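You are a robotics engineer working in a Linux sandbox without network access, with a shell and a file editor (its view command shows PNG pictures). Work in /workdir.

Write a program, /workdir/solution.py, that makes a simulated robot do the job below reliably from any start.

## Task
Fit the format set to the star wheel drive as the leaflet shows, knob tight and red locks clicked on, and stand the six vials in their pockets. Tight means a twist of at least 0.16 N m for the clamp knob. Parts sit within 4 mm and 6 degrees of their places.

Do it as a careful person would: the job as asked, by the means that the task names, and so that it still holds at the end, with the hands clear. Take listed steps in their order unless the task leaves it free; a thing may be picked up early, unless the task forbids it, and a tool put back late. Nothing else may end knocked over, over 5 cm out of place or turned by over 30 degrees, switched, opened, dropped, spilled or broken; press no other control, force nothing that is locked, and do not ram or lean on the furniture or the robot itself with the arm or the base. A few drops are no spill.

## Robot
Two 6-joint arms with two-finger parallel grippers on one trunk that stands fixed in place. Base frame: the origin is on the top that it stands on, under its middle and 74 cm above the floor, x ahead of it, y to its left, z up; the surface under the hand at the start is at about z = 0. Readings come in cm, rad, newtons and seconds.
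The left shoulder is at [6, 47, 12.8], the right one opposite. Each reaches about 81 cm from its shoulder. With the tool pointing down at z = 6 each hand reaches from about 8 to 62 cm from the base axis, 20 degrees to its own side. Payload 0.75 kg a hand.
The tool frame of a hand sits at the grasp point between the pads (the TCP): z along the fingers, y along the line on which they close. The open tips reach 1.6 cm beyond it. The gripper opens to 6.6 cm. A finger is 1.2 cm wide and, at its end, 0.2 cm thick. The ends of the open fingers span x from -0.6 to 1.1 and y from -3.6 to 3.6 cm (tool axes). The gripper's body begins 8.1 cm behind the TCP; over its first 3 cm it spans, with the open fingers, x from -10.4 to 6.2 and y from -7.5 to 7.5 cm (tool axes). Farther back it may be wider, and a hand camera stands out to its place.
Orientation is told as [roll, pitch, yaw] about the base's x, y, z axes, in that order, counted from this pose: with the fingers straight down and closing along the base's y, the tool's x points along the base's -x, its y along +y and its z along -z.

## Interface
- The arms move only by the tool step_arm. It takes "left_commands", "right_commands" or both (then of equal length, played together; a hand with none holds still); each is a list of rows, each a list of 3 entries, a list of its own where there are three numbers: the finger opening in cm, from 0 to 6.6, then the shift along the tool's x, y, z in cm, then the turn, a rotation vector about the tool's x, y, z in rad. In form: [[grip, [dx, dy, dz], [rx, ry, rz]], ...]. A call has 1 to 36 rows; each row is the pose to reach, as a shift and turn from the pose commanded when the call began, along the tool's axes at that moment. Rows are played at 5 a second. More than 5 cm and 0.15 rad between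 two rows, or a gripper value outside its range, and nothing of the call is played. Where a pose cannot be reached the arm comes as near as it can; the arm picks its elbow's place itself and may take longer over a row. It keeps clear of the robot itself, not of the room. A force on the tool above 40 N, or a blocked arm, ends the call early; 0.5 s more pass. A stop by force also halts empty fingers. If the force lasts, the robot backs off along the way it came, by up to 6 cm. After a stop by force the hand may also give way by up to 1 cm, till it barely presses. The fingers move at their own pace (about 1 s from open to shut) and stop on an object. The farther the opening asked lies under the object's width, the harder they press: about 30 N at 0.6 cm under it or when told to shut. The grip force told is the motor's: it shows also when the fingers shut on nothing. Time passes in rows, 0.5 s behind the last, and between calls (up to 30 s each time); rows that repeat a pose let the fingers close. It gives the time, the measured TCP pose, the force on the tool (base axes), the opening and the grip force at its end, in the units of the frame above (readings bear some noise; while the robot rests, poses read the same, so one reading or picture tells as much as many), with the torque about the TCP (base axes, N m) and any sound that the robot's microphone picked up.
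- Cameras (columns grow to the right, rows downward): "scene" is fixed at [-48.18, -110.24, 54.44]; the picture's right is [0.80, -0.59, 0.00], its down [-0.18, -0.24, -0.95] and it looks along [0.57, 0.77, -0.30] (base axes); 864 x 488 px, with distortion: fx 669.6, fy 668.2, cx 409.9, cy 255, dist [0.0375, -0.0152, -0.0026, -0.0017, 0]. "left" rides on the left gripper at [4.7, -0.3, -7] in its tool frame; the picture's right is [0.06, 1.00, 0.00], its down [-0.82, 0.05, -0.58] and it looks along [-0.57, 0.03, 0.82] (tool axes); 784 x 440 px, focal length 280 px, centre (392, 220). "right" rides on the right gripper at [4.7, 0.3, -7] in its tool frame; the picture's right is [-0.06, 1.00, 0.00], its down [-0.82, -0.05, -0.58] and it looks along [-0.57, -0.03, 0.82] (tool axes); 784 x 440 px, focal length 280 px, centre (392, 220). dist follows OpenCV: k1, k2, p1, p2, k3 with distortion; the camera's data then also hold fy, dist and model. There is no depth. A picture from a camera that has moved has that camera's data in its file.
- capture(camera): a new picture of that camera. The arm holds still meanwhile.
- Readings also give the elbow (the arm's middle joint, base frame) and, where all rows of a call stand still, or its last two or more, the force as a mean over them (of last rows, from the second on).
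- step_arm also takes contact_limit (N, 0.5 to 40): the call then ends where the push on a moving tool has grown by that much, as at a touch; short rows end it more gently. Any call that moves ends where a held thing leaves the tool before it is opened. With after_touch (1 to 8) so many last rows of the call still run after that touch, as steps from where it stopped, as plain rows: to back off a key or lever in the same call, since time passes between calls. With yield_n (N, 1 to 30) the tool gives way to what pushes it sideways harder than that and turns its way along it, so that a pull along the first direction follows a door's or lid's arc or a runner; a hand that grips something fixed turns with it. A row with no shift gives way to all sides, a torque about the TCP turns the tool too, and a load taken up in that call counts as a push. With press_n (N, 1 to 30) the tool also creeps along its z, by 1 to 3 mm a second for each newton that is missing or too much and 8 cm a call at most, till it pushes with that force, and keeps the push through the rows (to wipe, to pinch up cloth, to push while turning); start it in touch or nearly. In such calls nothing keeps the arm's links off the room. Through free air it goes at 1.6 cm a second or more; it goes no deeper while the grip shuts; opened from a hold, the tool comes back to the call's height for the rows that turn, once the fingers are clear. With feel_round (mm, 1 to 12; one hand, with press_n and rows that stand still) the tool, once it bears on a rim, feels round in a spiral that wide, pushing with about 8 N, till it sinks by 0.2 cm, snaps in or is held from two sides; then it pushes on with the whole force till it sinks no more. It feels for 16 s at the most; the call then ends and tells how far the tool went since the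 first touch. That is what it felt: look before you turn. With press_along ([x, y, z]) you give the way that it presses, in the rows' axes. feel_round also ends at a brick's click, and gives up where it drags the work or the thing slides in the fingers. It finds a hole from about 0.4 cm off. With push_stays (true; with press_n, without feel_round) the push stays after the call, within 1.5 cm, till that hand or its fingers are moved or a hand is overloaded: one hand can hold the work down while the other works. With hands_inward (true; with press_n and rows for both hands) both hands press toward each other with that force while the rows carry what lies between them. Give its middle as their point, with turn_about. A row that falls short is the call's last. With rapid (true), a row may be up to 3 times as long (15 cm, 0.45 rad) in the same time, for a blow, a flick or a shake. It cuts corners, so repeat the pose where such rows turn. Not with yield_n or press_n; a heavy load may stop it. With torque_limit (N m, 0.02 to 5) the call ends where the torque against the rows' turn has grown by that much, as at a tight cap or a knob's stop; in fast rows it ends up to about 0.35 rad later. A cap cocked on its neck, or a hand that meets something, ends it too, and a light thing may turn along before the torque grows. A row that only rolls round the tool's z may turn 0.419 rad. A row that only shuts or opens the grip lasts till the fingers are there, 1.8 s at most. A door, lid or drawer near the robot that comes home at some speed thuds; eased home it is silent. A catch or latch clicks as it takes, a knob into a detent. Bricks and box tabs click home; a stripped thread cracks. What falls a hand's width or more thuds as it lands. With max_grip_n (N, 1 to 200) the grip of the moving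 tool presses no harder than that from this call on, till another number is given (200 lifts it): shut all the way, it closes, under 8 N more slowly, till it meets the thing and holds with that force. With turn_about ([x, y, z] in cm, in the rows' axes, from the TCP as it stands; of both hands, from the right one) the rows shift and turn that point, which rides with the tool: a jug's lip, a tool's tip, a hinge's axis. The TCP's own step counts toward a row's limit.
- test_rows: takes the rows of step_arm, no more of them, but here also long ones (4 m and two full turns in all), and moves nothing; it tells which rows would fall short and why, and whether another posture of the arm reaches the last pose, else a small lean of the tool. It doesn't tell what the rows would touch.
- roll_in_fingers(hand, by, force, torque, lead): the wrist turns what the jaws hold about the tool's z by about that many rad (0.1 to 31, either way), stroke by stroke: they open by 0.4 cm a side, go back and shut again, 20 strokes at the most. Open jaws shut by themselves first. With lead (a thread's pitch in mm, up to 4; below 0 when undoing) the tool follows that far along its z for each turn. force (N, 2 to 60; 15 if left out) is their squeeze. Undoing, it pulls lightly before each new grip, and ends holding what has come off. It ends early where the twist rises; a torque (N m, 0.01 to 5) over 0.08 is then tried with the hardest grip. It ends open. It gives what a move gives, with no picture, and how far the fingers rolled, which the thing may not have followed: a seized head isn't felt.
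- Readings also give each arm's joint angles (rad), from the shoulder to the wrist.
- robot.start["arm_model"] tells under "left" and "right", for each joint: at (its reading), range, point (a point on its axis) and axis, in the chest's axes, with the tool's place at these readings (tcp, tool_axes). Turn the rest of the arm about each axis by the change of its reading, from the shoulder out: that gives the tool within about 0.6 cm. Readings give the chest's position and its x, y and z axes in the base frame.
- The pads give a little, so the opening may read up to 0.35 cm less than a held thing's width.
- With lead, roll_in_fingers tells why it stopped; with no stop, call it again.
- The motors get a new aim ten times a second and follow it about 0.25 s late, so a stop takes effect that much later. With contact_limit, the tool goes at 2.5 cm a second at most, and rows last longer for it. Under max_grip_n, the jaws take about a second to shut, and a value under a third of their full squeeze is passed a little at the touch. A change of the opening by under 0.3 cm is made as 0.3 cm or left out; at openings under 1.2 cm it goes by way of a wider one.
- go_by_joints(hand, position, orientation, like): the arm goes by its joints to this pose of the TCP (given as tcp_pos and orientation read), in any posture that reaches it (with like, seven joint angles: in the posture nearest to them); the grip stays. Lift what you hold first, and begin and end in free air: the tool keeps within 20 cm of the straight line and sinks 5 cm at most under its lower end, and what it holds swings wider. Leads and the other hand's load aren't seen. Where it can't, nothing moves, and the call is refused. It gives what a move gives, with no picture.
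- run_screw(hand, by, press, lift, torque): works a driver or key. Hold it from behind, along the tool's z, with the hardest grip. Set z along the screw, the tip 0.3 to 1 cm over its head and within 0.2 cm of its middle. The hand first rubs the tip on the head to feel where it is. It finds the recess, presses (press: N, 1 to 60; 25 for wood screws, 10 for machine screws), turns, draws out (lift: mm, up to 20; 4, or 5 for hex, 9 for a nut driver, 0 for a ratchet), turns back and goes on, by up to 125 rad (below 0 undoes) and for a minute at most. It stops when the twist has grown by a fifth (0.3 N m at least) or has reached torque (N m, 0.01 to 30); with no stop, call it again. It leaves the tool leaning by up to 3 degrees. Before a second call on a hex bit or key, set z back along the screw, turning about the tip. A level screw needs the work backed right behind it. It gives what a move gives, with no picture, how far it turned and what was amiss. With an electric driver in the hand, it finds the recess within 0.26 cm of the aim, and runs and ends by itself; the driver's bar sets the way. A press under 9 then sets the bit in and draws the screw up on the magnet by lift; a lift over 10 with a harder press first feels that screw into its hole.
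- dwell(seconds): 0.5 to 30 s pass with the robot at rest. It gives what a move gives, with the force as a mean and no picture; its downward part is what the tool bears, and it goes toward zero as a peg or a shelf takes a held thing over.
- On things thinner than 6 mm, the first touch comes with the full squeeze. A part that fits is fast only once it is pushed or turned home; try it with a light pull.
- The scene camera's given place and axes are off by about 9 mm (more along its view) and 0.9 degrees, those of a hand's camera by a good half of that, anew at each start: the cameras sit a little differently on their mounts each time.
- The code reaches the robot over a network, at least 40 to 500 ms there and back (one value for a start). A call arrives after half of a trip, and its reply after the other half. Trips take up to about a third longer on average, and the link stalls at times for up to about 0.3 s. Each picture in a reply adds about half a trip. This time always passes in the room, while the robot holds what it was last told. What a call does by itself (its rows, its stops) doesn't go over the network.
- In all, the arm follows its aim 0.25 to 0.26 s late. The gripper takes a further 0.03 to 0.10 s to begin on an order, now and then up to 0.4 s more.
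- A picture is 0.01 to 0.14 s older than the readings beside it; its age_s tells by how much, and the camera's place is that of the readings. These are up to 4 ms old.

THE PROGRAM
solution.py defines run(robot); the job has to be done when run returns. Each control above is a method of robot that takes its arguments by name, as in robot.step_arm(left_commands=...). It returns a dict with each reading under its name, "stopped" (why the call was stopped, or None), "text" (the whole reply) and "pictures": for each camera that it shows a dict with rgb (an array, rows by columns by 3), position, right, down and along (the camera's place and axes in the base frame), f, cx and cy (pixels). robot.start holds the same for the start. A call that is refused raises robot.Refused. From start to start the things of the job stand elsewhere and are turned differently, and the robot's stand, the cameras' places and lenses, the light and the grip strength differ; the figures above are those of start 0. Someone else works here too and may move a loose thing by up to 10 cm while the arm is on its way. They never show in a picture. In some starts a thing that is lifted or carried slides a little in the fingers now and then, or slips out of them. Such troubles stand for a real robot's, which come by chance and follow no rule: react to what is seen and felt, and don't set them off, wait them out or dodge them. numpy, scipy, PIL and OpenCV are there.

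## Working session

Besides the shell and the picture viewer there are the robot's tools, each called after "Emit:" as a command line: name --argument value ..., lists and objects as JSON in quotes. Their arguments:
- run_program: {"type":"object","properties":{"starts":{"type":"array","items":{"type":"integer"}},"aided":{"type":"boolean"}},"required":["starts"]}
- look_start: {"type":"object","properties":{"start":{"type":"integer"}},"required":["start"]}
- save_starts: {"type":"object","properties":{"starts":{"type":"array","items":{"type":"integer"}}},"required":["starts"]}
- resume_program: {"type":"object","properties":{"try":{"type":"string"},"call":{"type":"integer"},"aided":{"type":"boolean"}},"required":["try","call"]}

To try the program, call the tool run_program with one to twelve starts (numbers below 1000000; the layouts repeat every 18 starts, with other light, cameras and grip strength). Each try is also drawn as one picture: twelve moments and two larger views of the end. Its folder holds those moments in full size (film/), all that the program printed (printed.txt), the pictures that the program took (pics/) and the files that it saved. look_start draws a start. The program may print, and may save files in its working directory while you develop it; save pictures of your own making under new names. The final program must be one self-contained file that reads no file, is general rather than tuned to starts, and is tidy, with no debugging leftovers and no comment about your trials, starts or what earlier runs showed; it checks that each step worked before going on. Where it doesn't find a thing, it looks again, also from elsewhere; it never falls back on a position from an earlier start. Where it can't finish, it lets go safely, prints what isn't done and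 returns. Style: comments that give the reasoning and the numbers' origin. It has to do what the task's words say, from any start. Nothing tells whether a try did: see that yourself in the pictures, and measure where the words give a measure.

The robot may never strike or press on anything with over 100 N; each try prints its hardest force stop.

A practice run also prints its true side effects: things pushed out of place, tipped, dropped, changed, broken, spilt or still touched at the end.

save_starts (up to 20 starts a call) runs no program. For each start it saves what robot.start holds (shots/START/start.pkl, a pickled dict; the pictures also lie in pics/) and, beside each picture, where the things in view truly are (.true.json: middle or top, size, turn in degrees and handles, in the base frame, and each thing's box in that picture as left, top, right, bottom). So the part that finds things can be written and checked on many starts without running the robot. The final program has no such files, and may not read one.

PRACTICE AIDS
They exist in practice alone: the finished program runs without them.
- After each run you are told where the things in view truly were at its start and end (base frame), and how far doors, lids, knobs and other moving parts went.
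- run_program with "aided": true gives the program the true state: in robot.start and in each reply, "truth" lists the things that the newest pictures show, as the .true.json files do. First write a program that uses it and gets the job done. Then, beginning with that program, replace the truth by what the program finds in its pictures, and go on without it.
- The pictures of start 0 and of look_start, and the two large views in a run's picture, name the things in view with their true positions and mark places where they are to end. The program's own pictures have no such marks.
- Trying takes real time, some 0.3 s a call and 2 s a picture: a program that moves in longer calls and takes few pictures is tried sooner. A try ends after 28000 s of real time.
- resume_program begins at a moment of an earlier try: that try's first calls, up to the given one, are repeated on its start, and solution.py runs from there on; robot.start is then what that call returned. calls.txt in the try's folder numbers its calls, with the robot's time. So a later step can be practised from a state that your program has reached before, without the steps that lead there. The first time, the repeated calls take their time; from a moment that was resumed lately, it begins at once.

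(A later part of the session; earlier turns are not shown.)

```bash
cd /workdir && cat src/a_geom.py src/b_shape.py src/c_parts.py src/g_bench.py
```

```text
import contextlib
import copy
import functools
import itertools

import cv2
import numpy as np
from numpy import cos, pi, sin
from numpy.linalg import inv, norm

# ---------------------------------------------------------------- geometry
# Lengths are in cm, angles in rad; a pose is a 4 x 4 matrix in the base frame.

UP = np.array([0., 0., 1.])


def rot(vector):
    return cv2.Rodrigues(np.asarray(vector, float))[0]


def rotvec(R):
    """The rotation vector of R, exact also for the smallest turns."""
    v = np.array([R[2, 1] - R[1, 2], R[0, 2] - R[2, 0], R[1, 0] - R[0, 1]]) / 2
    s, c = norm(v), (np.trace(R) - 1) / 2
    if c < -0.9:
        return cv2.Rodrigues(np.ascontiguousarray(R))[0].ravel()
    return v if s < 1e-9 else v * np.arctan2(s, c) / s


def rx(a):
    return np.array([[1, 0, 0], [0, cos(a), -sin(a)], [0, sin(a), cos(a)]])


def ry(a):
    return np.array([[cos(a), 0, sin(a)], [0, 1, 0], [-sin(a), 0, cos(a)]])


def rz(a):
    return np.array([[cos(a), -sin(a), 0], [sin(a), cos(a), 0], [0, 0, 1]])


def pose(p=(0, 0, 0), R=None):
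    T = np.eye(4)
    T[:3, 3] = p
    if R is not None:
        T[:3, :3] = R
    return T


def apply(T, points):
    return np.asarray(points, float) @ T[:3, :3].T + T[:3, 3]


def nudge(T, step):
    """T shifted by step[:3] and turned about its own origin by step[3:], in base axes."""
    return pose(T[:3, 3] + step[:3], rot(step[3:]) @ T[:3, :3])


def gap(A, B):
    """The nudge that takes B to A."""
    return np.r_[A[:3, 3] - B[:3, 3], rotvec(A[:3, :3] @ B[:3, :3].T)]


def lifted(T, height):
    return pose(UP * height) @ T


def wrap(a, period=2 * pi):
    return (a + period / 2) % period - period / 2


def heading(v):
    return np.arctan2(v[1], v[0])


def lean_of(T):
    """The angle between a pose's z axis and straight up."""
    return np.arccos(np.clip(T[2, 2], -1, 1))


def tool_turn(yaw, tilt=0.0):
    """Tool axes with the camera looking toward yaw and the fingers raised that way by tilt."""
    return rz(yaw) @ ry(pi - tilt)


# ---------------------------------------------------------------- shapes

def circle(radius, centre=(0, 0), n=32):
    a = np.arange(n) * 2 * pi / n
    return np.c_[cos(a), sin(a)] * radius + centre


def rectangle(half_x, half_y):
    return np.array([[1, 1], [-1, 1], [-1, -1], [1, -1]]) * [half_x, half_y]


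def polar(radius, angles):
    return np.c_[cos(angles), sin(angles)] * radius


class Prism:
    """An outline (anticlockwise) with holes, drawn out from z0 to z1. Every model is a list of these."""

    def __init__(self, outline, z0, z1, holes=(), pitch=0.3, edges='top bottom sides'):
        self.z0, self.z1, self.pitch, self.edges = z0, z1, pitch, edges
        self.loops = [np.asarray(outline, float)] + [np.asarray(h, float)[::-1] for h in holes]
        self.a = np.vstack(self.loops)
        self.d = np.vstack([np.roll(loop, -1, 0) - loop for loop in self.loops])
        self.rims = [self._spread(loop) for loop in self.loops]

    def _spread(self, loop):
        """Points at even steps along a loop, with its direction there."""
        d = np.roll(loop, -1, 0) - loop
        length = norm(d, axis=1)
        ends = np.cumsum(length)
        n = max(10, int(ends[-1] / self.pitch))
        s = (np.arange(n) + 0.5) * ends[-1] / n
        k = np.searchsorted(ends, s)
        along = d[k] / length[k, None]
        return loop[k] + along * (s - ends[k] + length[k])[:, None], along

    def lines(self, eye):
        """Rows of (point, direction) on the edges that face the eye."""
        found = []
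        for number, (p, along) in enumerate(self.rims):
            to_eye = eye[:2] - p
            facing = along[:, 1] * to_eye[:, 0] - along[:, 0] * to_eye[:, 1] > 0
            for name, z, open_face in (('top', self.z1, eye[2] > self.z1), ('bottom', self.z0, eye[2] < self.z0)):
                if name in self.edges and (open_face or number == 0):
                    k = facing | open_face
                    found.append(np.c_[p[k], np.full(k.sum(), z), along[k], np.zeros(k.sum())])
        if 'sides' in self.edges:
            corners = self.loops[0]
            d = self.d[:len(corners)] / norm(self.d[:len(corners)], axis=1)[:, None]
            to_eye = eye[:2] - corners
            facing = d[:, 1] * to_eye[:, 0] - d[:, 0] * to_eye[:, 1] > 0
            before = np.roll(facing, 1)
            sharp = (d * np.roll(d, 1, 0)).sum(1) < 0.7
            n = max(1, int((self.z1 - self.z0) / min(self.pitch, 0.4)))
            for z in self.z0 + (np.arange(n) + 0.5) / n * (self.z1 - self.z0):
                p = corners[(facing != before) | (facing & sharp)]
                found.append(np.c_[p, np.tile([z, 0, 0, 1], (len(p), 1))])
        return np.vstack(found) if found else np.zeros((0, 6))

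    def hides(self, points, eye):
        """Which points the eye can't see for this prism: the ray crosses a wall, or is inside at half height."""
        ray = eye - points
        ray /= norm(ray, axis=1)[:, None]
        rise = np.where(abs(ray[:, 2]) < 1e-6, 1e-6, ray[:, 2])
        span = np.sort([(self.z0 + 0.02 - points[:, 2]) / rise, (self.z1 - 0.02 - points[:, 2]) / rise], axis=0)
        # The first 0.25 cm of a ray are left out, so that an edge doesn't hide behind its own wall.
        near, far = np.maximum(span[0], 0.25)[:, None], span[1][:, None]
        to = self.a - points[:, None, :2]
        cross = ray[:, :1] * self.d[:, 1] - ray[:, 1:2] * self.d[:, 0] + 1e-12
        t = (to[..., 0] * self.d[:, 1] - to[..., 1] * self.d[:, 0]) / cross
        s = (to[..., 0] * ray[:, 1:2] - to[..., 1] * ray[:, :1]) / cross
        hit = (s >= 0) & (s < 1)
        through_wall = (hit & (t > near) & (t < far)).any(1)
        inside = (hit & (t > (near + far) / 2)).sum(1) % 2 == 1
        return (far[:, 0] > near[:, 0]) & (through_wall | inside)

    def beside(self, points):
        """How far points lie outside the outline, seen from above; below 0 inside."""
        n = len(self.loops[0])
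        to, d = points[:, None, :2] - self.a[:n], self.d[:n]
        t = np.clip((to * d).sum(2) / (d * d).sum(1), 0, 1)
        s = to[..., 1] / (d[:, 1] + 1e-12)
        inside = ((s >= 0) & (s < 1) & (s * d[:, 0] > to[..., 0])).sum(1) % 2
        return norm(to - t[..., None] * d, axis=2).min(1) * (1 - 2 * inside)

    def distance(self, points):
        """How far points lie outside the solid; below 0 inside."""
        out = np.array([self.beside(points), np.maximum(self.z0 - points[:, 2], points[:, 2] - self.z1)])
        return norm(np.maximum(out, 0), axis=0) + np.minimum(out.max(0), 0)

    def skin(self):
        """Points along its two rims."""
        p = self.rims[0][0]
        p = p[::len(p) // 24 + 1]
        return np.vstack([np.c_[p, np.full(len(p), z)] for z in (self.z0, self.z1)])


class Cylinder(Prism):
    def __init__(self, radius, z0, z1, centre=(0, 0), **options):
        super().__init__(circle(radius, centre, 48 if radius > 1 else 24), z0, z1, **options)
        self.radius, self.centre = radius, centre

    def beside(self, points):
        return norm(points[:, :2] - self.centre, axis=1) - self.radius


class Wires:
    """Straight edges that hide nothing, given as (from, to, number of points)."""

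    def __init__(self, lines):
        rows = []
        for a, b, n in lines:
            a, b = np.asarray(a, float), np.asarray(b, float)
            rows += [np.r_[a + (b - a) * t, (b - a) / norm(b - a)] for t in np.linspace(0.08, 0.92, n)]
        self.rows = np.array(rows)

    def lines(self, eye):
        return self.rows

    def hides(self, points, eye):
        return np.zeros(len(points), bool)


def visible_edges(model, X, eye, screens=()):
    """The edges of the model at X that the eye sees, in the model's frame. Screens are (model, pose) in the way."""
    local = apply(inv(X), eye)
    edges = np.vstack([prism.lines(local) for prism in model])
    for other, Y in [(model, X), *screens]:
        for prism in other:
            edges = edges[~prism.hides(apply(inv(Y) @ X, edges[:, :3]), apply(inv(Y), eye))]
    return edges


# ---------------------------------------------------------------- the parts
# Sizes were measured from close pictures, to about 0.1 mm. The drive's frame has its origin on the
# table under the shaft, and its y toward a guide.

PLATE_TOP = 1.2
SHAFT_TOP, STUD_TOP = 6.3, 8.5         # the shaft's last 0.4 cm are a chamfer
KNOB_START, KNOB_HOME = 8.0, 7.25      # where the knob's thread takes, and where it meets the washer
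KNOB_PITCH = 0.125
POST_SHOULDER, POST_TOP = 2.78, 5.38
POSTS = rectangle(5.78, 7.4)
PLATE = ([Prism(rectangle(9.09, 12.36), 0, PLATE_TOP, pitch=1.2, edges='top'),
          Prism(rectangle(0.697, 0.697), PLATE_TOP, SHAFT_TOP - 0.4, pitch=0.45),
          Cylinder(0.386, SHAFT_TOP, STUD_TOP, edges='top sides')]
         + [Cylinder(0.797, PLATE_TOP, POST_SHOULDER, c, pitch=0.45) for c in POSTS]
         + [Cylinder(0.392, POST_SHOULDER, POST_TOP, c, edges='top sides') for c in POSTS]
         + [Cylinder(0.2, PLATE_TOP, PLATE_TOP + 0.04, c, edges='top') for c in rectangle(8.03, 11.34)])
POCKET_CIRCLE, GUIDE_CIRCLE = 6.41, 9.39


def star(outer=6.81, pocket=1.65):
    """A wheel's outline: eight round pockets in a disc, the first one on the x axis."""
    mouth = np.arccos((outer ** 2 + POCKET_CIRCLE ** 2 - pocket ** 2) / (2 * outer * POCKET_CIRCLE))
    lip = np.arccos((outer ** 2 - POCKET_CIRCLE ** 2 - pocket ** 2) / (2 * POCKET_CIRCLE * pocket))
    one = np.vstack([polar(pocket, np.linspace(-lip, lip - 2 * pi, 13)) + [POCKET_CIRCLE, 0],
                     polar(outer, np.linspace(mouth, pi / 4 - mouth, 4)[1:-1])])
    return np.vstack([one @ rz(k * pi / 4)[:2, :2].T for k in range(8)])


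def band(n):
    """A guide's outline, with the origin in the middle of the band and x away from the wheel."""
    angles = np.linspace(-0.978, 0.978, n)
    return np.vstack([polar(10.71, angles), polar(8.07, angles[::-1])]) - [GUIDE_CIRCLE, 0]


def lobes():
    angles = np.arange(72) * 2 * pi / 72
    return polar((1.98 + 0.17 * cos(6 * angles))[:, None], angles)


def dots(radius, z, n, first=0.0):
    return np.c_[polar(radius, first + np.arange(n) * 2 * pi / n), np.full(n, z)]


class Kind:
    """A kind of part. Its frame has the origin under its middle, and z up as it is fitted.

    model gives its edges and solid its bulk; it looks the same after a turn by period (0: after any turn).
    The points in marks show its colour: ranges of brightness, red to green and blue to green, each against
    the table's grey, and for white parts of brightness against the surroundings. leans are the angles of its axis at which it may lie besides upright.
    The fingers take it where it is width wide, at the height hold, which lies depth behind their tips;
    they come from one of the directions in grips.
    """

    def __init__(self, name, count, model, marks, colour, leans=(), period=0.0, solid=None,
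                 width=0, hold=0, depth=0, grips=range(0, 360, 15)):
        self.name, self.count, self.model, self.solid = name, count, model, solid or model
        self.marks, self.colour, self.leans, self.period = marks, np.array(colour), leans, period
        self.width, self.hold, self.depth, self.grips = width, hold, depth, np.radians(grips)
        self.skin = np.vstack([prism.skin() for prism in self.solid])
        self.height, self.radius = self.skin[:, 2].max(), norm(self.skin[:, :2], axis=1).max()

    def lowest(self, X):
        points = apply(X, self.skin)
        return points[points[:, 2].argmin()]


GREY = [(0.85, 1.25), (0.72, 1.2)]
PROPPED = (0.3, 0.5)     # a flat part with one edge on the plate or the board

RING = Kind('bronze ring', 1, [Cylinder(2.2, 0, 0.8, holes=[circle(1.03)], pitch=0.25)],
            dots(1.6, 0.7, 8), [(0.2, 2), (1.2, 1.9), (0, 0.72)], leans=PROPPED,
            width=4.4, hold=0.47, depth=0.35)
WASHER = Kind('washer', 1, [Cylinder(1.89, 0, 0.8, holes=[circle(0.43)], pitch=0.2)],
              dots(1.15, 0.7, 6), [(0.3, 3), *GREY], leans=PROPPED,
              width=3.8, hold=0.47, depth=0.35)
WHEEL = Kind('star wheel', 2,
             [Prism(star(), 0, 0.79, pitch=0.5), Cylinder(2.05, 0.79, 2.2, holes=[rectangle(0.72, 0.72)])],
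             np.vstack([dots(1.5, 2.1, 4), dots(5.8, 0.7, 8, pi / 8)]), [(0.2, 2), (0, 0.85), (1.3, 9)], period=pi / 2,
             width=4.1, hold=1.55, depth=0.55)
GUIDE = Kind('guide', 2,
             [Prism(band(33), 0, 1.4, [circle(0.41, (7.4 - GUIDE_CIRCLE, y), 16) for y in (-5.78, 5.78)])],
             np.c_[polar(GUIDE_CIRCLE, np.array([0, -0.85, 0.85, -0.5, 0.5, -0.25, 0.25])) - [GUIDE_CIRCLE, 0], [1.4] * 7],
             [(0.7, 3), *GREY, (1.1, 99)], period=2 * pi,
             width=2.64, hold=0.8, depth=0.55, grips=(45, 65, 90, 115, 135, 225, 245, 270, 295, 315))
# On its side the knob rests on two lobes, alone or with the edge of its boss, which gives 68 degrees.
KNOB = Kind('knob', 1, [Prism(lobes(), 1.95, 3.15, pitch=0.25), Cylinder(1.11, 0, 1.95, holes=[circle(0.39)], pitch=0.25)],
            np.vstack([[0, 0, 2.5], [0, 0, 0.6], dots(1.5, 2.5, 6)]), [(0, 0.8), *GREY], leans=(1.19, pi / 2, pi), period=pi / 3,
            width=4.0, hold=2.5, depth=0.55, grips=range(0, 360, 30))
LOCK = Kind('lock', 4,
            [Cylinder(1.095, 0, 1.85, holes=[circle(0.41)], pitch=0.2), Cylinder(0.81, 1.85, 2.2, pitch=0.2, edges='top')],
            np.vstack([[0, 0, 1.2], dots(0.6, 1.2, 4)]), [(0.15, 2), (1.7, 99), (0.65, 1.5)], leans=(pi / 2, pi),
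            width=2.2, hold=1.1, depth=0.7)
# Of a vial only the cap and the label have clear edges; the rest is glass.
VIAL = Kind('vial', 6, [Cylinder(1.09, 7.5, 7.8, pitch=0.2), Cylinder(1.52, 2.0, 4.66)],
            np.vstack([[0, 0, 7.7], dots(0.7, 7.7, 4)]), [(0.25, 2), (0, 0.78), (0, 0.82)], leans=(pi / 2,),
            solid=[Cylinder(1.5, 0, 6.5), Cylinder(1.1, 6.5, 7.8)], width=3.0, hold=5.1, depth=0.7)
KINDS = [WHEEL, GUIDE, RING, LOCK, VIAL, KNOB, WASHER]     # those that are hardest to mistake come first

# What else stands on the table: the leaflet, an A3 card that leans back 25 degrees on a stand (its
# frame lies at the middle of its foot), and a black board.
LEAFLET_TOP = 29.7 * np.array([sin(0.44), 0, cos(0.44)])
LEAFLET = [Wires([([0, -21, 0.2], [0, 21, 0.2], 40)] + [([0, y, 0.2], LEAFLET_TOP + [0, y, 0], 25) for y in (-21, 21)])]
LEAFLET_BULK = [Prism([[0, 0], [20, 0], [14, 27.5], [12.6, 27.5]], -21, 21)]   # drawn from the side
BOARD = Kind('board', 1, [Prism(rectangle(11, 4), 0, 1.2, pitch=0.8), Cylinder(0.95, 1.2, 1.75, (7.5, 0)), Cylinder(0.38, 1.2, 1.75)],
             np.c_[np.vstack([[[-3, 0], [3, 0]], rectangle(10, 3), rectangle(5, 3)]), [1.2] * 10], [(0, 0.7), *GREY], period=2 * pi)

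# The corners of a finger's outline as its own camera sees it, in tool axes, with y counted from the pad.
FINGER_OUTLINE = np.array([[1.58, 1.81, -2.2], [0.83, 0.17, 1.6], [0.83, -0.03, 1.63], [-0.18, 0.0, 1.62],
                           [-1.86, 0.46, -3.0]])
FINGER_TIP = 1.62


def finger_model(opening):
    lines = []
    for side in (-1, 1):
        knuckle, tip_outer, tip_near, tip_far, root = (FINGER_OUTLINE + [0, opening / 2, 0]) * [1, side, 1]
        lines += [(tip_outer, knuckle, 20), (tip_near, tip_far, 8), (tip_far, root, 20)]
    return [Wires(lines)]


@functools.cache
def hand_points(opening):
    """Points on the hand in tool axes, each with the room that it needs. The body is as the task gives it."""
    rows = []
    for z in (FINGER_TIP, 1.0, 0.3, -0.5, -1.3, -2.2, -3.3, -4.5, -6):
        back = FINGER_TIP - z
        for x in np.linspace(-0.2 - 0.36 * back, 0.85 + 0.2 * back, 3):
            for y in (0, min(0.2 + 0.43 * back, 3)):
                rows += [[x, side * (opening / 2 + y), z, 0.06 * back] for side in (-1, 1)]
    for x in np.linspace(-10.4, 6.2, 8):
        for y in np.linspace(-1, 1, 7) * (7.5 if abs(x) < 4 else 3):
            rows += [[x, y, z, 0.7] for z in (-8.1, -11.1, -14)]
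    rows += [[0, 0, z, 6] for z in (-17, -20)]
    return np.array(rows)


# ---------------------------------------------------------------- what stands where

class Thing:
    """A part. While it is lost, X is where it was last known to be, or None."""

    def __init__(self, kind, X=None):
        self.kind, self.X = kind, X
        self.lost, self.sought, self.fitted = X is None, False, False

    @property
    def middle(self):
        return apply(self.X, UP * self.kind.height / 2)


class Seat:
    """Where a part goes on the drive. It is brought in above top, and meets the fit at mouth."""

    def __init__(self, kind, X, mouth, top=None):
        self.kind, self.X, self.mouth, self.top = kind, X, mouth, top or mouth
        self.thing = None


def seats_on(drive):
    """The seats in the leaflet's order."""
    seats = [Seat(kind, lifted(drive, z), SHAFT_TOP, STUD_TOP) for kind, z in ((RING, PLATE_TOP), (WHEEL, 2.0), (WHEEL, 4.2))]
    seats += [Seat(WASHER, lifted(drive, 6.4), STUD_TOP), Seat(KNOB, lifted(drive, KNOB_START), STUD_TOP)]
    seats += [Seat(GUIDE, drive @ pose([0, side * GUIDE_CIRCLE, 2.8], rz(side * pi / 2)), POST_TOP) for side in (1, -1)]
    seats += [Seat(LOCK, drive @ pose([*post, 4.2]), POST_TOP) for post in POSTS]
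    pockets = polar(POCKET_CIRCLE, np.radians([45, 90, 135, -45, -90, -135]))
    return seats + [Seat(VIAL, drive @ pose([*pocket, PLATE_TOP]), 5.0) for pocket in pockets]


class Body:
    """Something in the way: prisms at a pose, and the room to be left around them."""

    def __init__(self, prisms, X, room=0.0):
        self.prisms, self.X, self.room, self.back = prisms, X, room, inv(X)
        corners = np.vstack([np.c_[p.a, np.full(len(p.a), z)] for p in prisms for z in (p.z0, p.z1)])
        self.low, self.high = corners.min(0), corners.max(0)

    def clearance(self, points, needs):
        """The least gap to points that need so much room each; gaps over 3 cm don't matter."""
        local = apply(self.back, points)
        reach = (needs + self.room + 3)[:, None]
        near = ((local > self.low - reach) & (local < self.high + reach)).all(1)
        if not near.any():
            return 3.0
        return min((prism.distance(local[near]) - needs[near]).min() for prism in self.prisms) - self.room


class Bench:
    """The table with all that is known to stand on it."""

    def __init__(self, arms, calibration):
        self.calibration = calibration
        self.things = [Thing(kind) for kind in KINDS for _ in range(kind.count)]
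        self.leaflet = self.board = None
        # The robot itself: a mast that leans back from a round foot, and each arm's plate and waist. Around the
        # mast the room is a cm more than the robot keeps clear of its own accord.
        self.robot = [Body([Cylinder(4.7, 0, 5), Cylinder(5.2, 5, 16)], pose(), 0.6),
                      Body([Cylinder(2.2, 0, 60)], pose([0, 0, 10], ry(-0.42)), 3.0)]
        self.robot += [Body([Cylinder(10.5, 0, 1.2), Cylinder(7.5, 0, 9), Cylinder(6.5, 9, 22)],
                            pose(arm.shoulder * [1, 1, 0]), 0.6) for arm in arms]

    @property
    def drive(self):
        return self.calibration.drive

    def loose(self, kind=None):
        return [t for t in self.things if not t.fitted and kind in (None, t.kind)]

    def known(self, without=None):
        return [t for t in self.things if t.X is not None and t is not without]

    def on_table(self, points, border=0.0):
        """The table is 80 by 120 cm, and the drive stands 37 cm from its far edge."""
        x, y, _ = np.moveaxis(apply(inv(self.drive), points), -1, 0)
        return (x > border - 43) & (x < 37 - border) & (abs(y) < 60 - border)

    def behind_drive(self, point):
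        """Once the drive is built up, the hand hardly fits between it and the leaflet."""
        x, y, _ = apply(inv(self.drive), point)
        return 0 < x < 22 and abs(y) < 13

    def in_the_way(self, thing):
        on_plate = PLATE[0].beside(apply(inv(self.drive) @ thing.X, thing.kind.skin)).min() < -0.5
        return on_plate or self.behind_drive(thing.middle)

    def fixtures(self):
        """Walls stand just beyond the table's far and left edges."""
        bodies = [Body(PLATE[:-4], self.drive),
                  Body([Prism(rectangle(20, 100), 0, 90)], self.drive @ pose([57, 0, 0])),
                  Body([Prism(rectangle(100, 20), 0, 90)], self.drive @ pose([0, 84, 0]))]
        if self.leaflet is not None:
            bodies.append(Body(LEAFLET_BULK, self.leaflet @ pose(R=rx(pi / 2)), 0.3))
        if self.board is not None:
            bodies.append(Body(BOARD.solid, self.board))
        return bodies + self.robot

    def bodies(self, without=None):
        return self.fixtures() + [Body(t.kind.solid, t.X) for t in self.known(without)]

    def relief(self, kind):
        """The heights of the flat tops on which a part of this kind may lie, and a function that looks them up."""
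        flat = [(PLATE[:1], self.drive)] + [(BOARD.solid[:1], self.board)] * (self.board is not None)
        flat += [(t.kind.solid, t.X) for t in self.known() if t.kind in (WHEEL, GUIDE) and t.kind is not kind and not t.lost]
        tops = [(round(X[2, 3] + prism.z1, 1), prism, X) for model, X in flat for prism in model]
        heights = np.zeros((600, 600))     # 4 cells a cm, around the drive

        def cells(points):
            return np.clip((points[:, :2] - self.drive[:2, 3]) * 4 + 300, 0, 599).astype(np.int32)

        for z, prism, X in sorted(tops, key=lambda top: top[0]):
            cv2.fillPoly(heights, [cells(apply(X, np.c_[prism.loops[0], 0 * prism.loops[0][:, 0]]))], z)
        return {0, *(z for z, _, _ in tops)}, lambda points: heights[tuple(cells(points).T[::-1])]

    def in_sight(self, points, eye):
        """Which points lie over the table, not behind the leaflet or the robot, and where the camera sees
        them at 5 pixels a cm or more and from over 22 degrees up; flatter than that, any edge looks like a disc."""
        far = norm(points - eye, axis=1)
        good = self.on_table(points) & (far < 52) & (eye[2] - points[:, 2] > 0.38 * far)
        for body in [body for body in self.fixtures() if body.prisms is LEAFLET_BULK] + self.robot:
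            for prism in body.prisms:
                good[good] = ~prism.hides(apply(body.back, points[good]), apply(body.back, eye))
        return good

    def screens(self, without=None):
        """What may hide a part's edges."""
        return [(PLATE[:-4], self.drive)] + [(t.kind.solid, t.X) for t in self.known(without) if not t.lost]


def clearances(bodies, T, points):
    """The gaps between points (tool axes, with the room that each needs) and the table and each body."""
    placed = apply(T, points[:, :3])
    return np.array([(placed[:, 2] - points[:, 3]).min()] + [body.clearance(placed, points[:, 3]) for body in bodies])
```

```bash
cd /workdir && cat src/m_job.py src/j_cell.py
```

```text
# ---------------------------------------------------------------- the job

TIGHT = 0.26         # N m over the free run: the 0.16 that is asked, and the 0.1 that the wrist's friction may hide
VIAL_TOP = 8.6       # the hand looks for a part from over the highest loose thing, a standing vial


class Job(Cell):
    def __init__(self, robot):
        super().__init__(robot)
        self.seats = []

    # -- handling a part

    def take(self, move):
        """Looks at the part from close by, and shuts the fingers on it if it is still where the plan has it."""
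        arm, thing, planned = move.arm, move.thing, move.thing.X
        self.travel(arm, stand_off(arm, self.bench.bodies(), planned @ move.grasp, VIAL_TOP), opening=OPEN)
        view = arm.look()
        for kind in dict.fromkeys([thing.kind, VIAL]):
            update(self.bench, [view], kind)
        step, T = gap(thing.X, planned), thing.X @ move.grasp
        if thing.lost or norm(step[:3]) > 1.5 or norm(step[3:]) > 0.3:
            raise Trouble('it is not where it was')
        if clearances(self.bench.bodies(without=thing), T, hand_points(move.opening)).min() < -0.3:
            raise Trouble('something is in the way now')
        if arm.is_barred([lifted(T, 2), T, lifted(T, 4), lifted(T, 10)]):
            raise Trouble("the robot's own body is in the way")
        # A long move may end 6 mm off. So the fingertips halt just over the part, and a short one goes on from there.
        hover = apply(thing.X, thing.kind.skin)[:, 2].max() + 0.8 - apply(T, UP * FINGER_TIP)[2]
        self.travel(arm, lifted(T, hover), opening=move.opening)
        if self.seen_at(arm.look(), thing, 0.3) is None:
            thing.lost = True
            raise Trouble('it is no longer under the hand')
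        arm.move(T, 0.8)
        if arm.tool[2, 3] > T[2, 3] + 0.8:
            raise Trouble('the fingers met something')
        arm.width = move.width
        if arm.set_grip(0)['stopped'] or not arm.grips:
            arm.set_grip(move.opening)
            raise Trouble('the fingers missed it')
        # The fingers draw the part to their middle.
        arm.load, arm.hold = thing, pose([0, -(inv(arm.tool) @ T)[1, 3], 0]) @ inv(arm.tool) @ thing.X

    def check_hold(self, arm):
        """Measures how the part sits in the fingers; it may have slid, or turned about the pads."""
        kind, view = arm.load.kind, arm.look()
        if not arm.grips:
            raise Trouble('it has slipped out of the fingers')
        pad = pose([0.3, 0, FINGER_TIP - kind.depth])
        spins = np.linspace(-0.12, 0.12, 5) * (4 if kind is KNOB else 1) if kind.period else [0]
        turned = [pad @ pose(R=ry(pitch)) @ inv(pad) @ arm.hold @ pose(R=rz(spin))
                  for pitch in np.arange(-0.5, 0.51, 0.1) for spin in spins]
        poses = [view.tool @ pose([x, 0, z]) @ H for x in np.arange(-1, 1.1, 0.2) for z in np.arange(-0.8, 1.3, 0.2) for H in turned]
        sigma = [0.2, 0.1, 0.2, 0.02, 0.1, 0.03]
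        screens = self.bench.screens(without=arm.load)
        fits = [Fit([view], kind.model, X, sigma, screens, axes=view.tool[:3, :3])
                for X in [view.tool @ arm.hold, *best_places(view, kind.model, poses, 3, 5)]]
        # As a rule it hasn't moved, so another place has to fit clearly better.
        fit = max(fits, key=lambda fit: fit.quality + 0.04 * (fit is fits[0]))
        if fit.quality < 0.35:
            raise Trouble('it is not to be seen in the fingers')
        arm.hold = inv(view.tool) @ fit.X
        return view

    def back_off(self, arm):
        self.travel(arm, stand_off(arm, self.bench.bodies(), arm.tool, SAFE_HEIGHT), rise=3.5)

    def let_go(self, arm, X, opening):
        """Leaves the part at X, and backs off to where the camera sees it."""
        arm.set_grip(opening)
        arm.load.X, arm.load = X, None
        self.back_off(arm)
        arm.set_grip(OPEN)

    def put_down(self, arm, X):
        """Sets the part down at X with a light touch."""
        self.travel(arm, lifted(X, 3) @ inv(arm.hold), rise=4)
        with contextlib.suppress(Trouble):
            self.check_hold(arm)
        if not arm.grips:
            raise Trouble('it has slipped out of the fingers')
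        arm.move(lifted(X, 1) @ inv(arm.hold), 1.5)
        arm.sink(lifted(X, -0.3) @ inv(arm.hold), 0.5)
        self.let_go(arm, X, min(arm.width + 1.1, OPEN))

    def free_hand(self):
        """After trouble: puts back what the hand still holds, or notes where it fell, and lifts the hand."""
        arm = self.out
        if arm.load and arm.grips:
            return self.put_down(arm, arm.load.X)
        if arm.load:
            arm.load.X, arm.load.lost = lifted(arm.held, -arm.load.kind.lowest(arm.held)[2]), True
            arm.load = None
        if arm.grip == 0:
            arm.set_grip(min(arm.opening + 1.1, OPEN))
        if apply(arm.tool, UP * FINGER_TIP)[2] < VIAL_TOP - 1:
            self.back_off(arm)

    # -- fitting a part

    def aim(self, view, seat, goal):
        """The goal, set right by what this very picture shows of the plate.

        A vial goes by the upper wheel instead, as the wheels have 3 degrees of play on the shaft.
        """
        arm, drive, wheel = view.arm, self.bench.drive, self.seats[2].thing if seat.kind is VIAL else None
        model, X = (WHEEL.model, wheel.X) if wheel else (PLATE, drive)
        screens = [(t.kind.solid, t.X) for t in self.bench.things if t.fitted and t is not wheel]
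        fit = Fit([view], model, X, [0.1, 0.1, 0.03, 0.002, 0.002, 0.03 if wheel else 0.004],
                  screens + [(seat.kind.solid, view.tool @ arm.hold)], spreads=(5, 4, 3, 2, 1.5, 1))
        if fit.quality < 0.5:
            return goal
        turn = wrap(heading(fit.X[:3, 0]) - heading(drive[:3, 0]), pi / 4)
        return pose([*fit.X[:2, 3], 0], rz(turn)) @ pose(-drive[:3, 3]) @ goal

    def descend(self, arm, seat, goal):
        """Lowers the part a cm at a time, so that it never presses with much over 5 N; where it catches, it is rubbed in."""
        twist = 0.02 * (seat.kind in (WHEEL, GUIDE))
        bottom = goal[2, 3] + {LOCK: 0.1, VIAL: -0.2}.get(seat.kind, -0.4)     # a lock only touches its catch
        while arm.grips:
            before = arm.held[2, 3]
            aim = max(min(before - 1, seat.mouth - 0.6), bottom)
            arm.sink(lifted(goal, aim - goal[2, 3]) @ inv(arm.hold), 0.4)
            caught = min(before, seat.mouth) - 0.3
            for reach, rows in ((0.2, 18), (0.35, 36)):
                if arm.held[2, 3] > caught and not self.is_down(arm, seat):
                    arm.rub(goal, reach, rows, twist)
            if arm.held[2, 3] > caught or aim == bottom and self.is_down(arm, seat):
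                return

    @staticmethod
    def is_down(arm, seat):
        """Heights are good to 0.25 cm. A lock stops 0.5 cm short until it is pressed, and the knob enters by only 0.5."""
        return arm.held[2, 3] < seat.X[2, 3] + {LOCK: 0.9, KNOB: 0.3}.get(seat.kind, 0.5)

    def insert(self, arm, seat, goal):
        def over(height):
            return lifted(goal, height - goal[2, 3]) @ inv(arm.hold)

        entered = norm(gap(arm.held, goal)[:2]) < 0.4 and arm.held[2, 3] < seat.mouth - 0.3
        for attempt in range(3):
            if attempt:
                arm.relax()
                arm.move(lifted(arm.tool, seat.top + 1.5 - arm.held[2, 3]), 1.5)
            elif not entered:
                self.travel(arm, over(seat.top + 1.5), rise=4)
            if attempt or not entered:
                aimed = self.aim(self.check_hold(arm), seat, goal)
                if not arm.reaches(over(goal[2, 3]), 59):
                    raise Trouble('it has turned too far in the fingers')
                if seat.top > seat.mouth or norm(gap(arm.held, goal)[:2]) > 0.5:
                    arm.move(lifted(aimed, seat.top + 0.8 - goal[2, 3]) @ inv(arm.hold), 1.5)
                arm.move(lifted(aimed, seat.mouth + 0.4 - goal[2, 3]) @ inv(arm.hold), 1.5)
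            arm.heard = ''
            self.descend(arm, seat, goal if entered and not attempt else aimed)
            # The arm's height alone doesn't tell, as the part may have been pushed up between the fingers.
            self.check_hold(arm)
            if self.is_down(arm, seat):
                return
        arm.relax()
        arm.move(lifted(arm.tool, seat.top + 1.5 - arm.held[2, 3]), 1.5)
        raise Trouble("it doesn't go in")

    def click(self, arm, seat, goal):
        """Presses a lock home, with 2 N more at each step; it takes about 10.

        A click that falls between two calls isn't heard. So without one, the lock is drawn off and put on anew.
        """
        for attempt in range(3):
            if attempt:
                arm.relax()
                arm.move(lifted(arm.tool, 3), 1.0)
                self.insert(arm, seat, goal)
            upright = pose(arm.held[:3, 3], spun_like(goal, arm.held)[:3, :3])
            for force in range(4, 21, 2):
                if 'snap' in arm.heard or arm.glide(arm.bearing_down(upright, force), rest=2)['stopped']:
                    break
            if 'snap' in arm.heard:
                return True
        return False

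    @staticmethod
    def true_up(arm, goal):
        """On its way down a vial may push the wheels round in their play, by 3.5 mm; this pulls them back."""
        for _ in range(4):
            if norm(gap(arm.held, goal)[:2]) > 0.15:
                arm.move(lifted(goal, 0.1) @ inv(arm.hold), 0.4)

    @staticmethod
    def screw(move, X):
        """Turns the knob at X on, stroke by stroke, until the twist says that it is tight.

        Six turns lie between the thread's start and the washer. The fingers go back by whole sixths of a
        turn, so that they meet the lobes alike each time.
        """
        arm, free = move.arm, []
        # The wrist turns only about the tool's own axis, so a knob that has slid in the fingers is taken anew.
        centred = norm(apply(arm.hold, [[0, 0, 0], [0, 0, KNOB.height]])[:, :2], axis=1).max() < 0.25
        for stroke in range(14):
            if stroke or not centred or arm.q[5] > 1.0:
                arm.set_grip(move.opening)
                arm.roll(-pi / 3 * ((arm.q[5] + 2.98) // (pi / 3)), 0.4)
                T = spun_like(X, arm.tool @ inv(move.grasp)) @ move.grasp
                if norm(gap(arm.tool, T)[:3]) > 0.25:
                    arm.move(T, 0.5)
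                arm.set_grip(0)
                if not arm.grips:
                    break
            begin = arm.q[5]
            stopped = arm.roll(2.3 - begin, 0.25, torque_limit=0.12)['stopped']
            if not stopped:
                free.append(arm.twist)
            # A stop by torque springs back, so the last bit goes in small steps that don't stop.
            running = np.median(free) if free else 0.1
            for step in range(20):
                if arm.q[5] > 2.9 or not (stopped and step < 5 or arm.twist > running + 0.05):
                    break
                arm.roll(0.06, 0.06)
                if arm.twist > running + TIGHT:
                    return True
            X = lifted(X, max(-KNOB_PITCH * (arm.q[5] - begin) / (2 * pi), KNOB_HOME - X[2, 3]))
        return False

    def fit(self, move, seat):
        """Brings the part that the hand has taken into its seat, makes it fast, lets go and checks that it sits."""
        arm, thing, goal, fast = move.arm, move.thing, move.goal, True
        self.insert(arm, seat, goal)
        if seat.kind is LOCK:
            fast = self.click(arm, seat, goal)
        if seat.kind is VIAL:
            self.true_up(arm, goal)
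        if seat.kind is KNOB:
            # From now on the knob hangs on its thread and must not be lifted.
            thing.X, arm.load = lifted(spun_like(goal, arm.held), min(arm.held[2, 3] - KNOB_START, 0)), None
            fast = self.screw(move, thing.X)
            arm.load, goal = thing, lifted(goal, KNOB_HOME - KNOB_START)
        self.let_go(arm, goal, move.opening)
        X = self.seen_at(arm.look(), thing)
        thing.lost = X is None
        if thing.lost:
            raise Trouble('it is not in its seat')
        # The task allows 4 mm and 6 degrees.
        thing.X, step = X, gap(X, goal)
        if norm(step[:2]) > 0.33 or abs(step[2]) > 0.4 or lean_of(X) > 0.1:
            raise Trouble("it doesn't sit as it should")
        if not fast:
            raise Trouble("it isn't fast")
        # Only the turn about its axis is free; the rest is known better from the seat.
        thing.X, thing.fitted, seat.thing = spun_like(goal, X), True, thing

    def seen_at(self, view, thing, least=0.4):
        """A part's pose as the picture shows it, or None if it isn't about where it was left."""
        kind, screens = thing.kind, self.bench.screens(without=thing)
        spins = np.arange(0, pi / 3, 0.15) if kind is KNOB else [0]
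        fit = max((Fit([view], kind.model, thing.X @ pose(R=rz(spin)), [0.1, 0.1, 0.15, 0.015, 0.015, 0.05], screens)
                   for spin in spins), key=lambda fit: fit.quality * (fit.count > 20))
        return fit.X if fit.quality > least else None

    # -- the order of things

    def next_move(self, seat, whim):
        """The next move toward filling a seat, and whether it is the last one."""
        def aside(thing, shunned=()):
            own_seat = next(s for s in self.seats if s.kind is thing.kind and not s.thing)
            return Planner(self.arms, self.bench, thing, whim, shunned).stopover(own_seat)

        loose = [t for t in self.bench.loose() if not t.lost]
        in_the_way = [t for t in loose if self.bench.in_the_way(t)]
        move = cheapest(aside(t) for t in in_the_way if t.kind is not seat.kind)
        if move:
            return move, False
        things = [t for t in in_the_way if t.kind is seat.kind] or [t for t in loose if t.kind is seat.kind]
        if not things:
            raise Trouble('it is not to be found')
        direct = cheapest(Planner(self.arms, self.bench, t, whim).to_seat(seat) for t in things)
        if direct and direct.cost < 10 + 2 * whim:
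            return direct, True
        # Setting a part down on the way costs time, but both moves may then be easy ones.
        move = cheapest(aside(t) for t in things)
        if direct and (not move or direct.cost < move.cost + 3):
            return direct, True
        # Where the fingers can't get at a part, a neighbour makes room.
        neighbours = [t for t in loose if t not in things and min(norm(t.middle - u.middle) for u in things) < HAND_SPAN]
        neighbours.sort(key=lambda t: min(norm(t.middle - u.middle) for u in things))
        move = move or next(filter(None, (aside(t, things) for t in neighbours)), None)
        if not move:
            raise Trouble('no hand can get at it')
        return move, False

    def fill(self, seat):
        troubles = 0
        for _ in range(16):
            try:
                self.free_hand()
                for kind in KINDS:
                    # A lost part of another kind is sought once, as it may now stand in the way.
                    if any(t.lost and (kind is seat.kind or not t.sought) for t in self.bench.loose(kind)):
                        self.search(kind)
                move, last = self.next_move(seat, troubles // 2 * 2)
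                self.take(move)
                if last:
                    return self.fit(move, seat)
                self.put_down(move.arm, move.goal)
            except Trouble as trouble:
                print(f'{seat.kind.name}: {trouble}')
                troubles += 1
                if troubles == 7:
                    break
        raise Trouble(f'the {seat.kind.name} could not be fitted')

    def do(self):
        self.survey()
        self.seats = seats_on(self.bench.drive)
        for seat in self.seats:
            self.fill(seat)

    def finish(self):
        """Empties the hand, takes it to its rest and tells what is left undone."""
        if self.out:
            for step in (self.free_hand, self.free_hand, lambda: self.travel(self.out, self.rest_pose(self.out), opening=OPEN)):
                with contextlib.suppress(Trouble):
                    step()
        left = [seat.kind.name for seat in self.seats if not seat.thing] if self.seats else ['everything']
        print('not done: ' + ', '.join(left) if left else 'the format set is fitted')


def run(robot):
    job = Job(robot)
    try:
        job.do()
    except Trouble as trouble:
        print(f'giving up: {trouble}')
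    job.finish()
# ---------------------------------------------------------------- looking around

# Looks at the drive for calibration: distance, turn from the arm's own bearing, tilt, and row in the picture.
# They differ widely in posture, so that each joint's error shows.
DRIVE_LOOKS = [(36, -0.4, 0.1, 100), (30, 0, 0.3, 90), (24, 0.6, 0.25, 120), (24, -1.0, 0, 90),
               (22, -0.5, 0.45, 110), (22, 0.1, 0.15, 70), (28, 0.9, 0, 130), (26, -1.3, 0.35, 100)]


class Cell:
    """The two arms at the table: getting about, and finding out where everything is."""

    def __init__(self, robot):
        self.arms = [Arm(robot, 'left'), Arm(robot, 'right')]
        self.calibration = Calibration(self.arms)
        self.bench = Bench(self.arms, self.calibration)
        self.out = None                # the arm that is away from its rest; only one is at a time
        self.lookout = None

    # -- getting about

    @staticmethod
    def rest_pose(arm):
        return pose(arm.shoulder + [26, 0, 13], tool_turn(0))

    def travel(self, arm, goal, rise=0.0, opening=None):
        """Takes an arm to goal on a clear way, after the other one has gone to its rest."""
        if self.out not in (None, arm):
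            self.travel(self.out, self.rest_pose(self.out))
        self.out = arm
        if opening:
            arm.grip = opening
        bodies = self.bench.bodies(without=arm.load)
        path = way_to(arm, bodies, goal, rise)
        if path is None:
            # Every place can be reached from the rest pose, though not always from every other.
            arm.follow(way_to(arm, bodies, self.rest_pose(arm), rise) or [])
            path = way_to(arm, bodies, goal)
        if path is None:
            raise Trouble(f'the {arm.name} arm has no clear way')
        arm.follow(path)

    # -- finding the drive

    def look_at_drive(self, arm, distance, turn, tilt, row):
        """A picture of the drive, or, until it is found, of the table's middle between the arms."""
        found = self.calibration.place is not None
        middle = self.bench.drive[:3, 3] + UP * 2 if found else np.array([34, 0, 1.2])
        bearing = heading(middle - arm.shoulder)
        # Where the arm is too short, the hand stays farther back and looks more ahead.
        for k in range(30):
            T = viewpoint(arm, middle, distance, bearing - arm.side * turn * 0.9 ** k, tilt + 0.05 * k, row + 6 * k)
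            if arm.reaches(T):
                break
        arm.follow(arm.swing(arm.q, arm.joints_for(T)))
        view = arm.look()
        self.calibration.add_fingers(view)
        arm.place(view)
        # The grids span what the errors still allow: a few degrees at the wrist are 6 cm on the table.
        sightings = sum(s[0] is arm for s in self.calibration.sightings)
        reach, pitch, turns = (12, 0.7, 6) if not found else (6, 0.6, 3) if sightings < 2 else (1.2, 0.3, 1)
        centre = self.bench.drive if found else pose(middle * [1, 1, 0])
        steps = np.arange(-reach, reach + 0.01, pitch)
        poses = [nudge(centre, [x, y, 0, 0, 0, 0.05 * k]) for x in steps for y in steps for k in range(-turns, turns + 1)]
        fit = max((Fit([view], PLATE, X, [1.5] * 3 + [0.05] * 3, spreads=(6, 4, 3, 3, 2, 1.5, 1))
                   for X in best_places(view, PLATE, poses, 4, 12 if sightings < 2 else 4)), key=lambda f: f.quality)
        if fit.quality > 0.6:
            self.calibration.add_drive(view, fit)
        return view

    def calibrate(self):
        """Finds the drive and the arms' errors. All these poses are well above everything on the table."""
        views = []
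        for arm in self.arms:
            arm.follow(arm.swing(arm.q, arm.joints_for(self.rest_pose(arm))))
        for arm in self.arms:
            for k, look in enumerate(DRIVE_LOOKS * 2):
                sightings = sum(s[0] is arm for s in self.calibration.sightings)
                if k >= len(DRIVE_LOOKS) and sightings >= 6:
                    break
                views.append(self.look_at_drive(arm, *look))
            else:
                raise Trouble('the drive is not to be seen')
            self.out = arm
            if arm is self.arms[0]:
                arm.follow(arm.swing(arm.q, arm.joints_for(self.rest_pose(arm))))
        return [view.arm.place(view) for view in views]

    # -- finding the parts

    def look_at(self, wanted, most, earlier=()):
        """Pictures of the wanted spots, from above."""
        views = []
        for arm, T in self.lookout.plan(wanted, most, earlier):
            self.travel(arm, T, opening=OPEN)
            views.append(arm.look())
        return views

    def survey(self):
        """Finds the drive, the leaflet, the board and the parts."""
        bench, views = self.bench, self.calibrate()
        # The leaflet stands behind the drive.
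        bench.leaflet = max((Fit(views, LEAFLET, bench.drive @ pose([x, 0, 0]), [2, 2, 0.05, 0.002, 0.002, 0.05],
                                 spreads=(8, 6, 4, 3, 2, 1.5, 1)) for x in (15, 17, 19, 21)), key=lambda fit: fit.quality).X
        self.lookout = Lookout(bench, [views[0], views[-1]])
        seen = [self.lookout.covered(view, view.camera) for view in views]
        for arm in self.arms:
            # Most of what a camera sees of the table is bare.
            arm.grey = np.median(np.vstack([view.sample(view.project(self.lookout.spots[covered])[None])[0]
                                            for view, covered in zip(views, seen) if view.arm is arm and covered.any()]), 0)
        views += self.look_at(~np.any(seen, 0), 12)
        boards = [fit for view in views for fit in scan(view, bench, BOARD)]
        if boards:
            bench.board = max(boards, key=lambda fit: fit.quality ** 3 * fit.count).X
        for kind in KINDS:
            update(bench, views, kind)

    def search(self, kind):
        """Looks for the lost parts of a kind: near where they were, then farther and farther off."""
        views, spots = [], self.lookout.spots
        for radius, most in ((5, 1), (13, 2), (13, 2), (30, 5), (200, 14)):
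            lost = [t for t in self.bench.loose(kind) if t.lost]
            if lost:
                near = [norm(spots - t.X[:3, 3], axis=1) < radius + t.X[2, 3] for t in lost if t.X is not None]
                if near or radius > 100:
                    new = self.look_at(np.any(near, 0) if radius < 100 else np.ones(len(spots), bool), most, views)
                    update(self.bench, new, kind)
                    views += new
        for thing in self.bench.loose(kind):
            thing.sought = thing.lost
```

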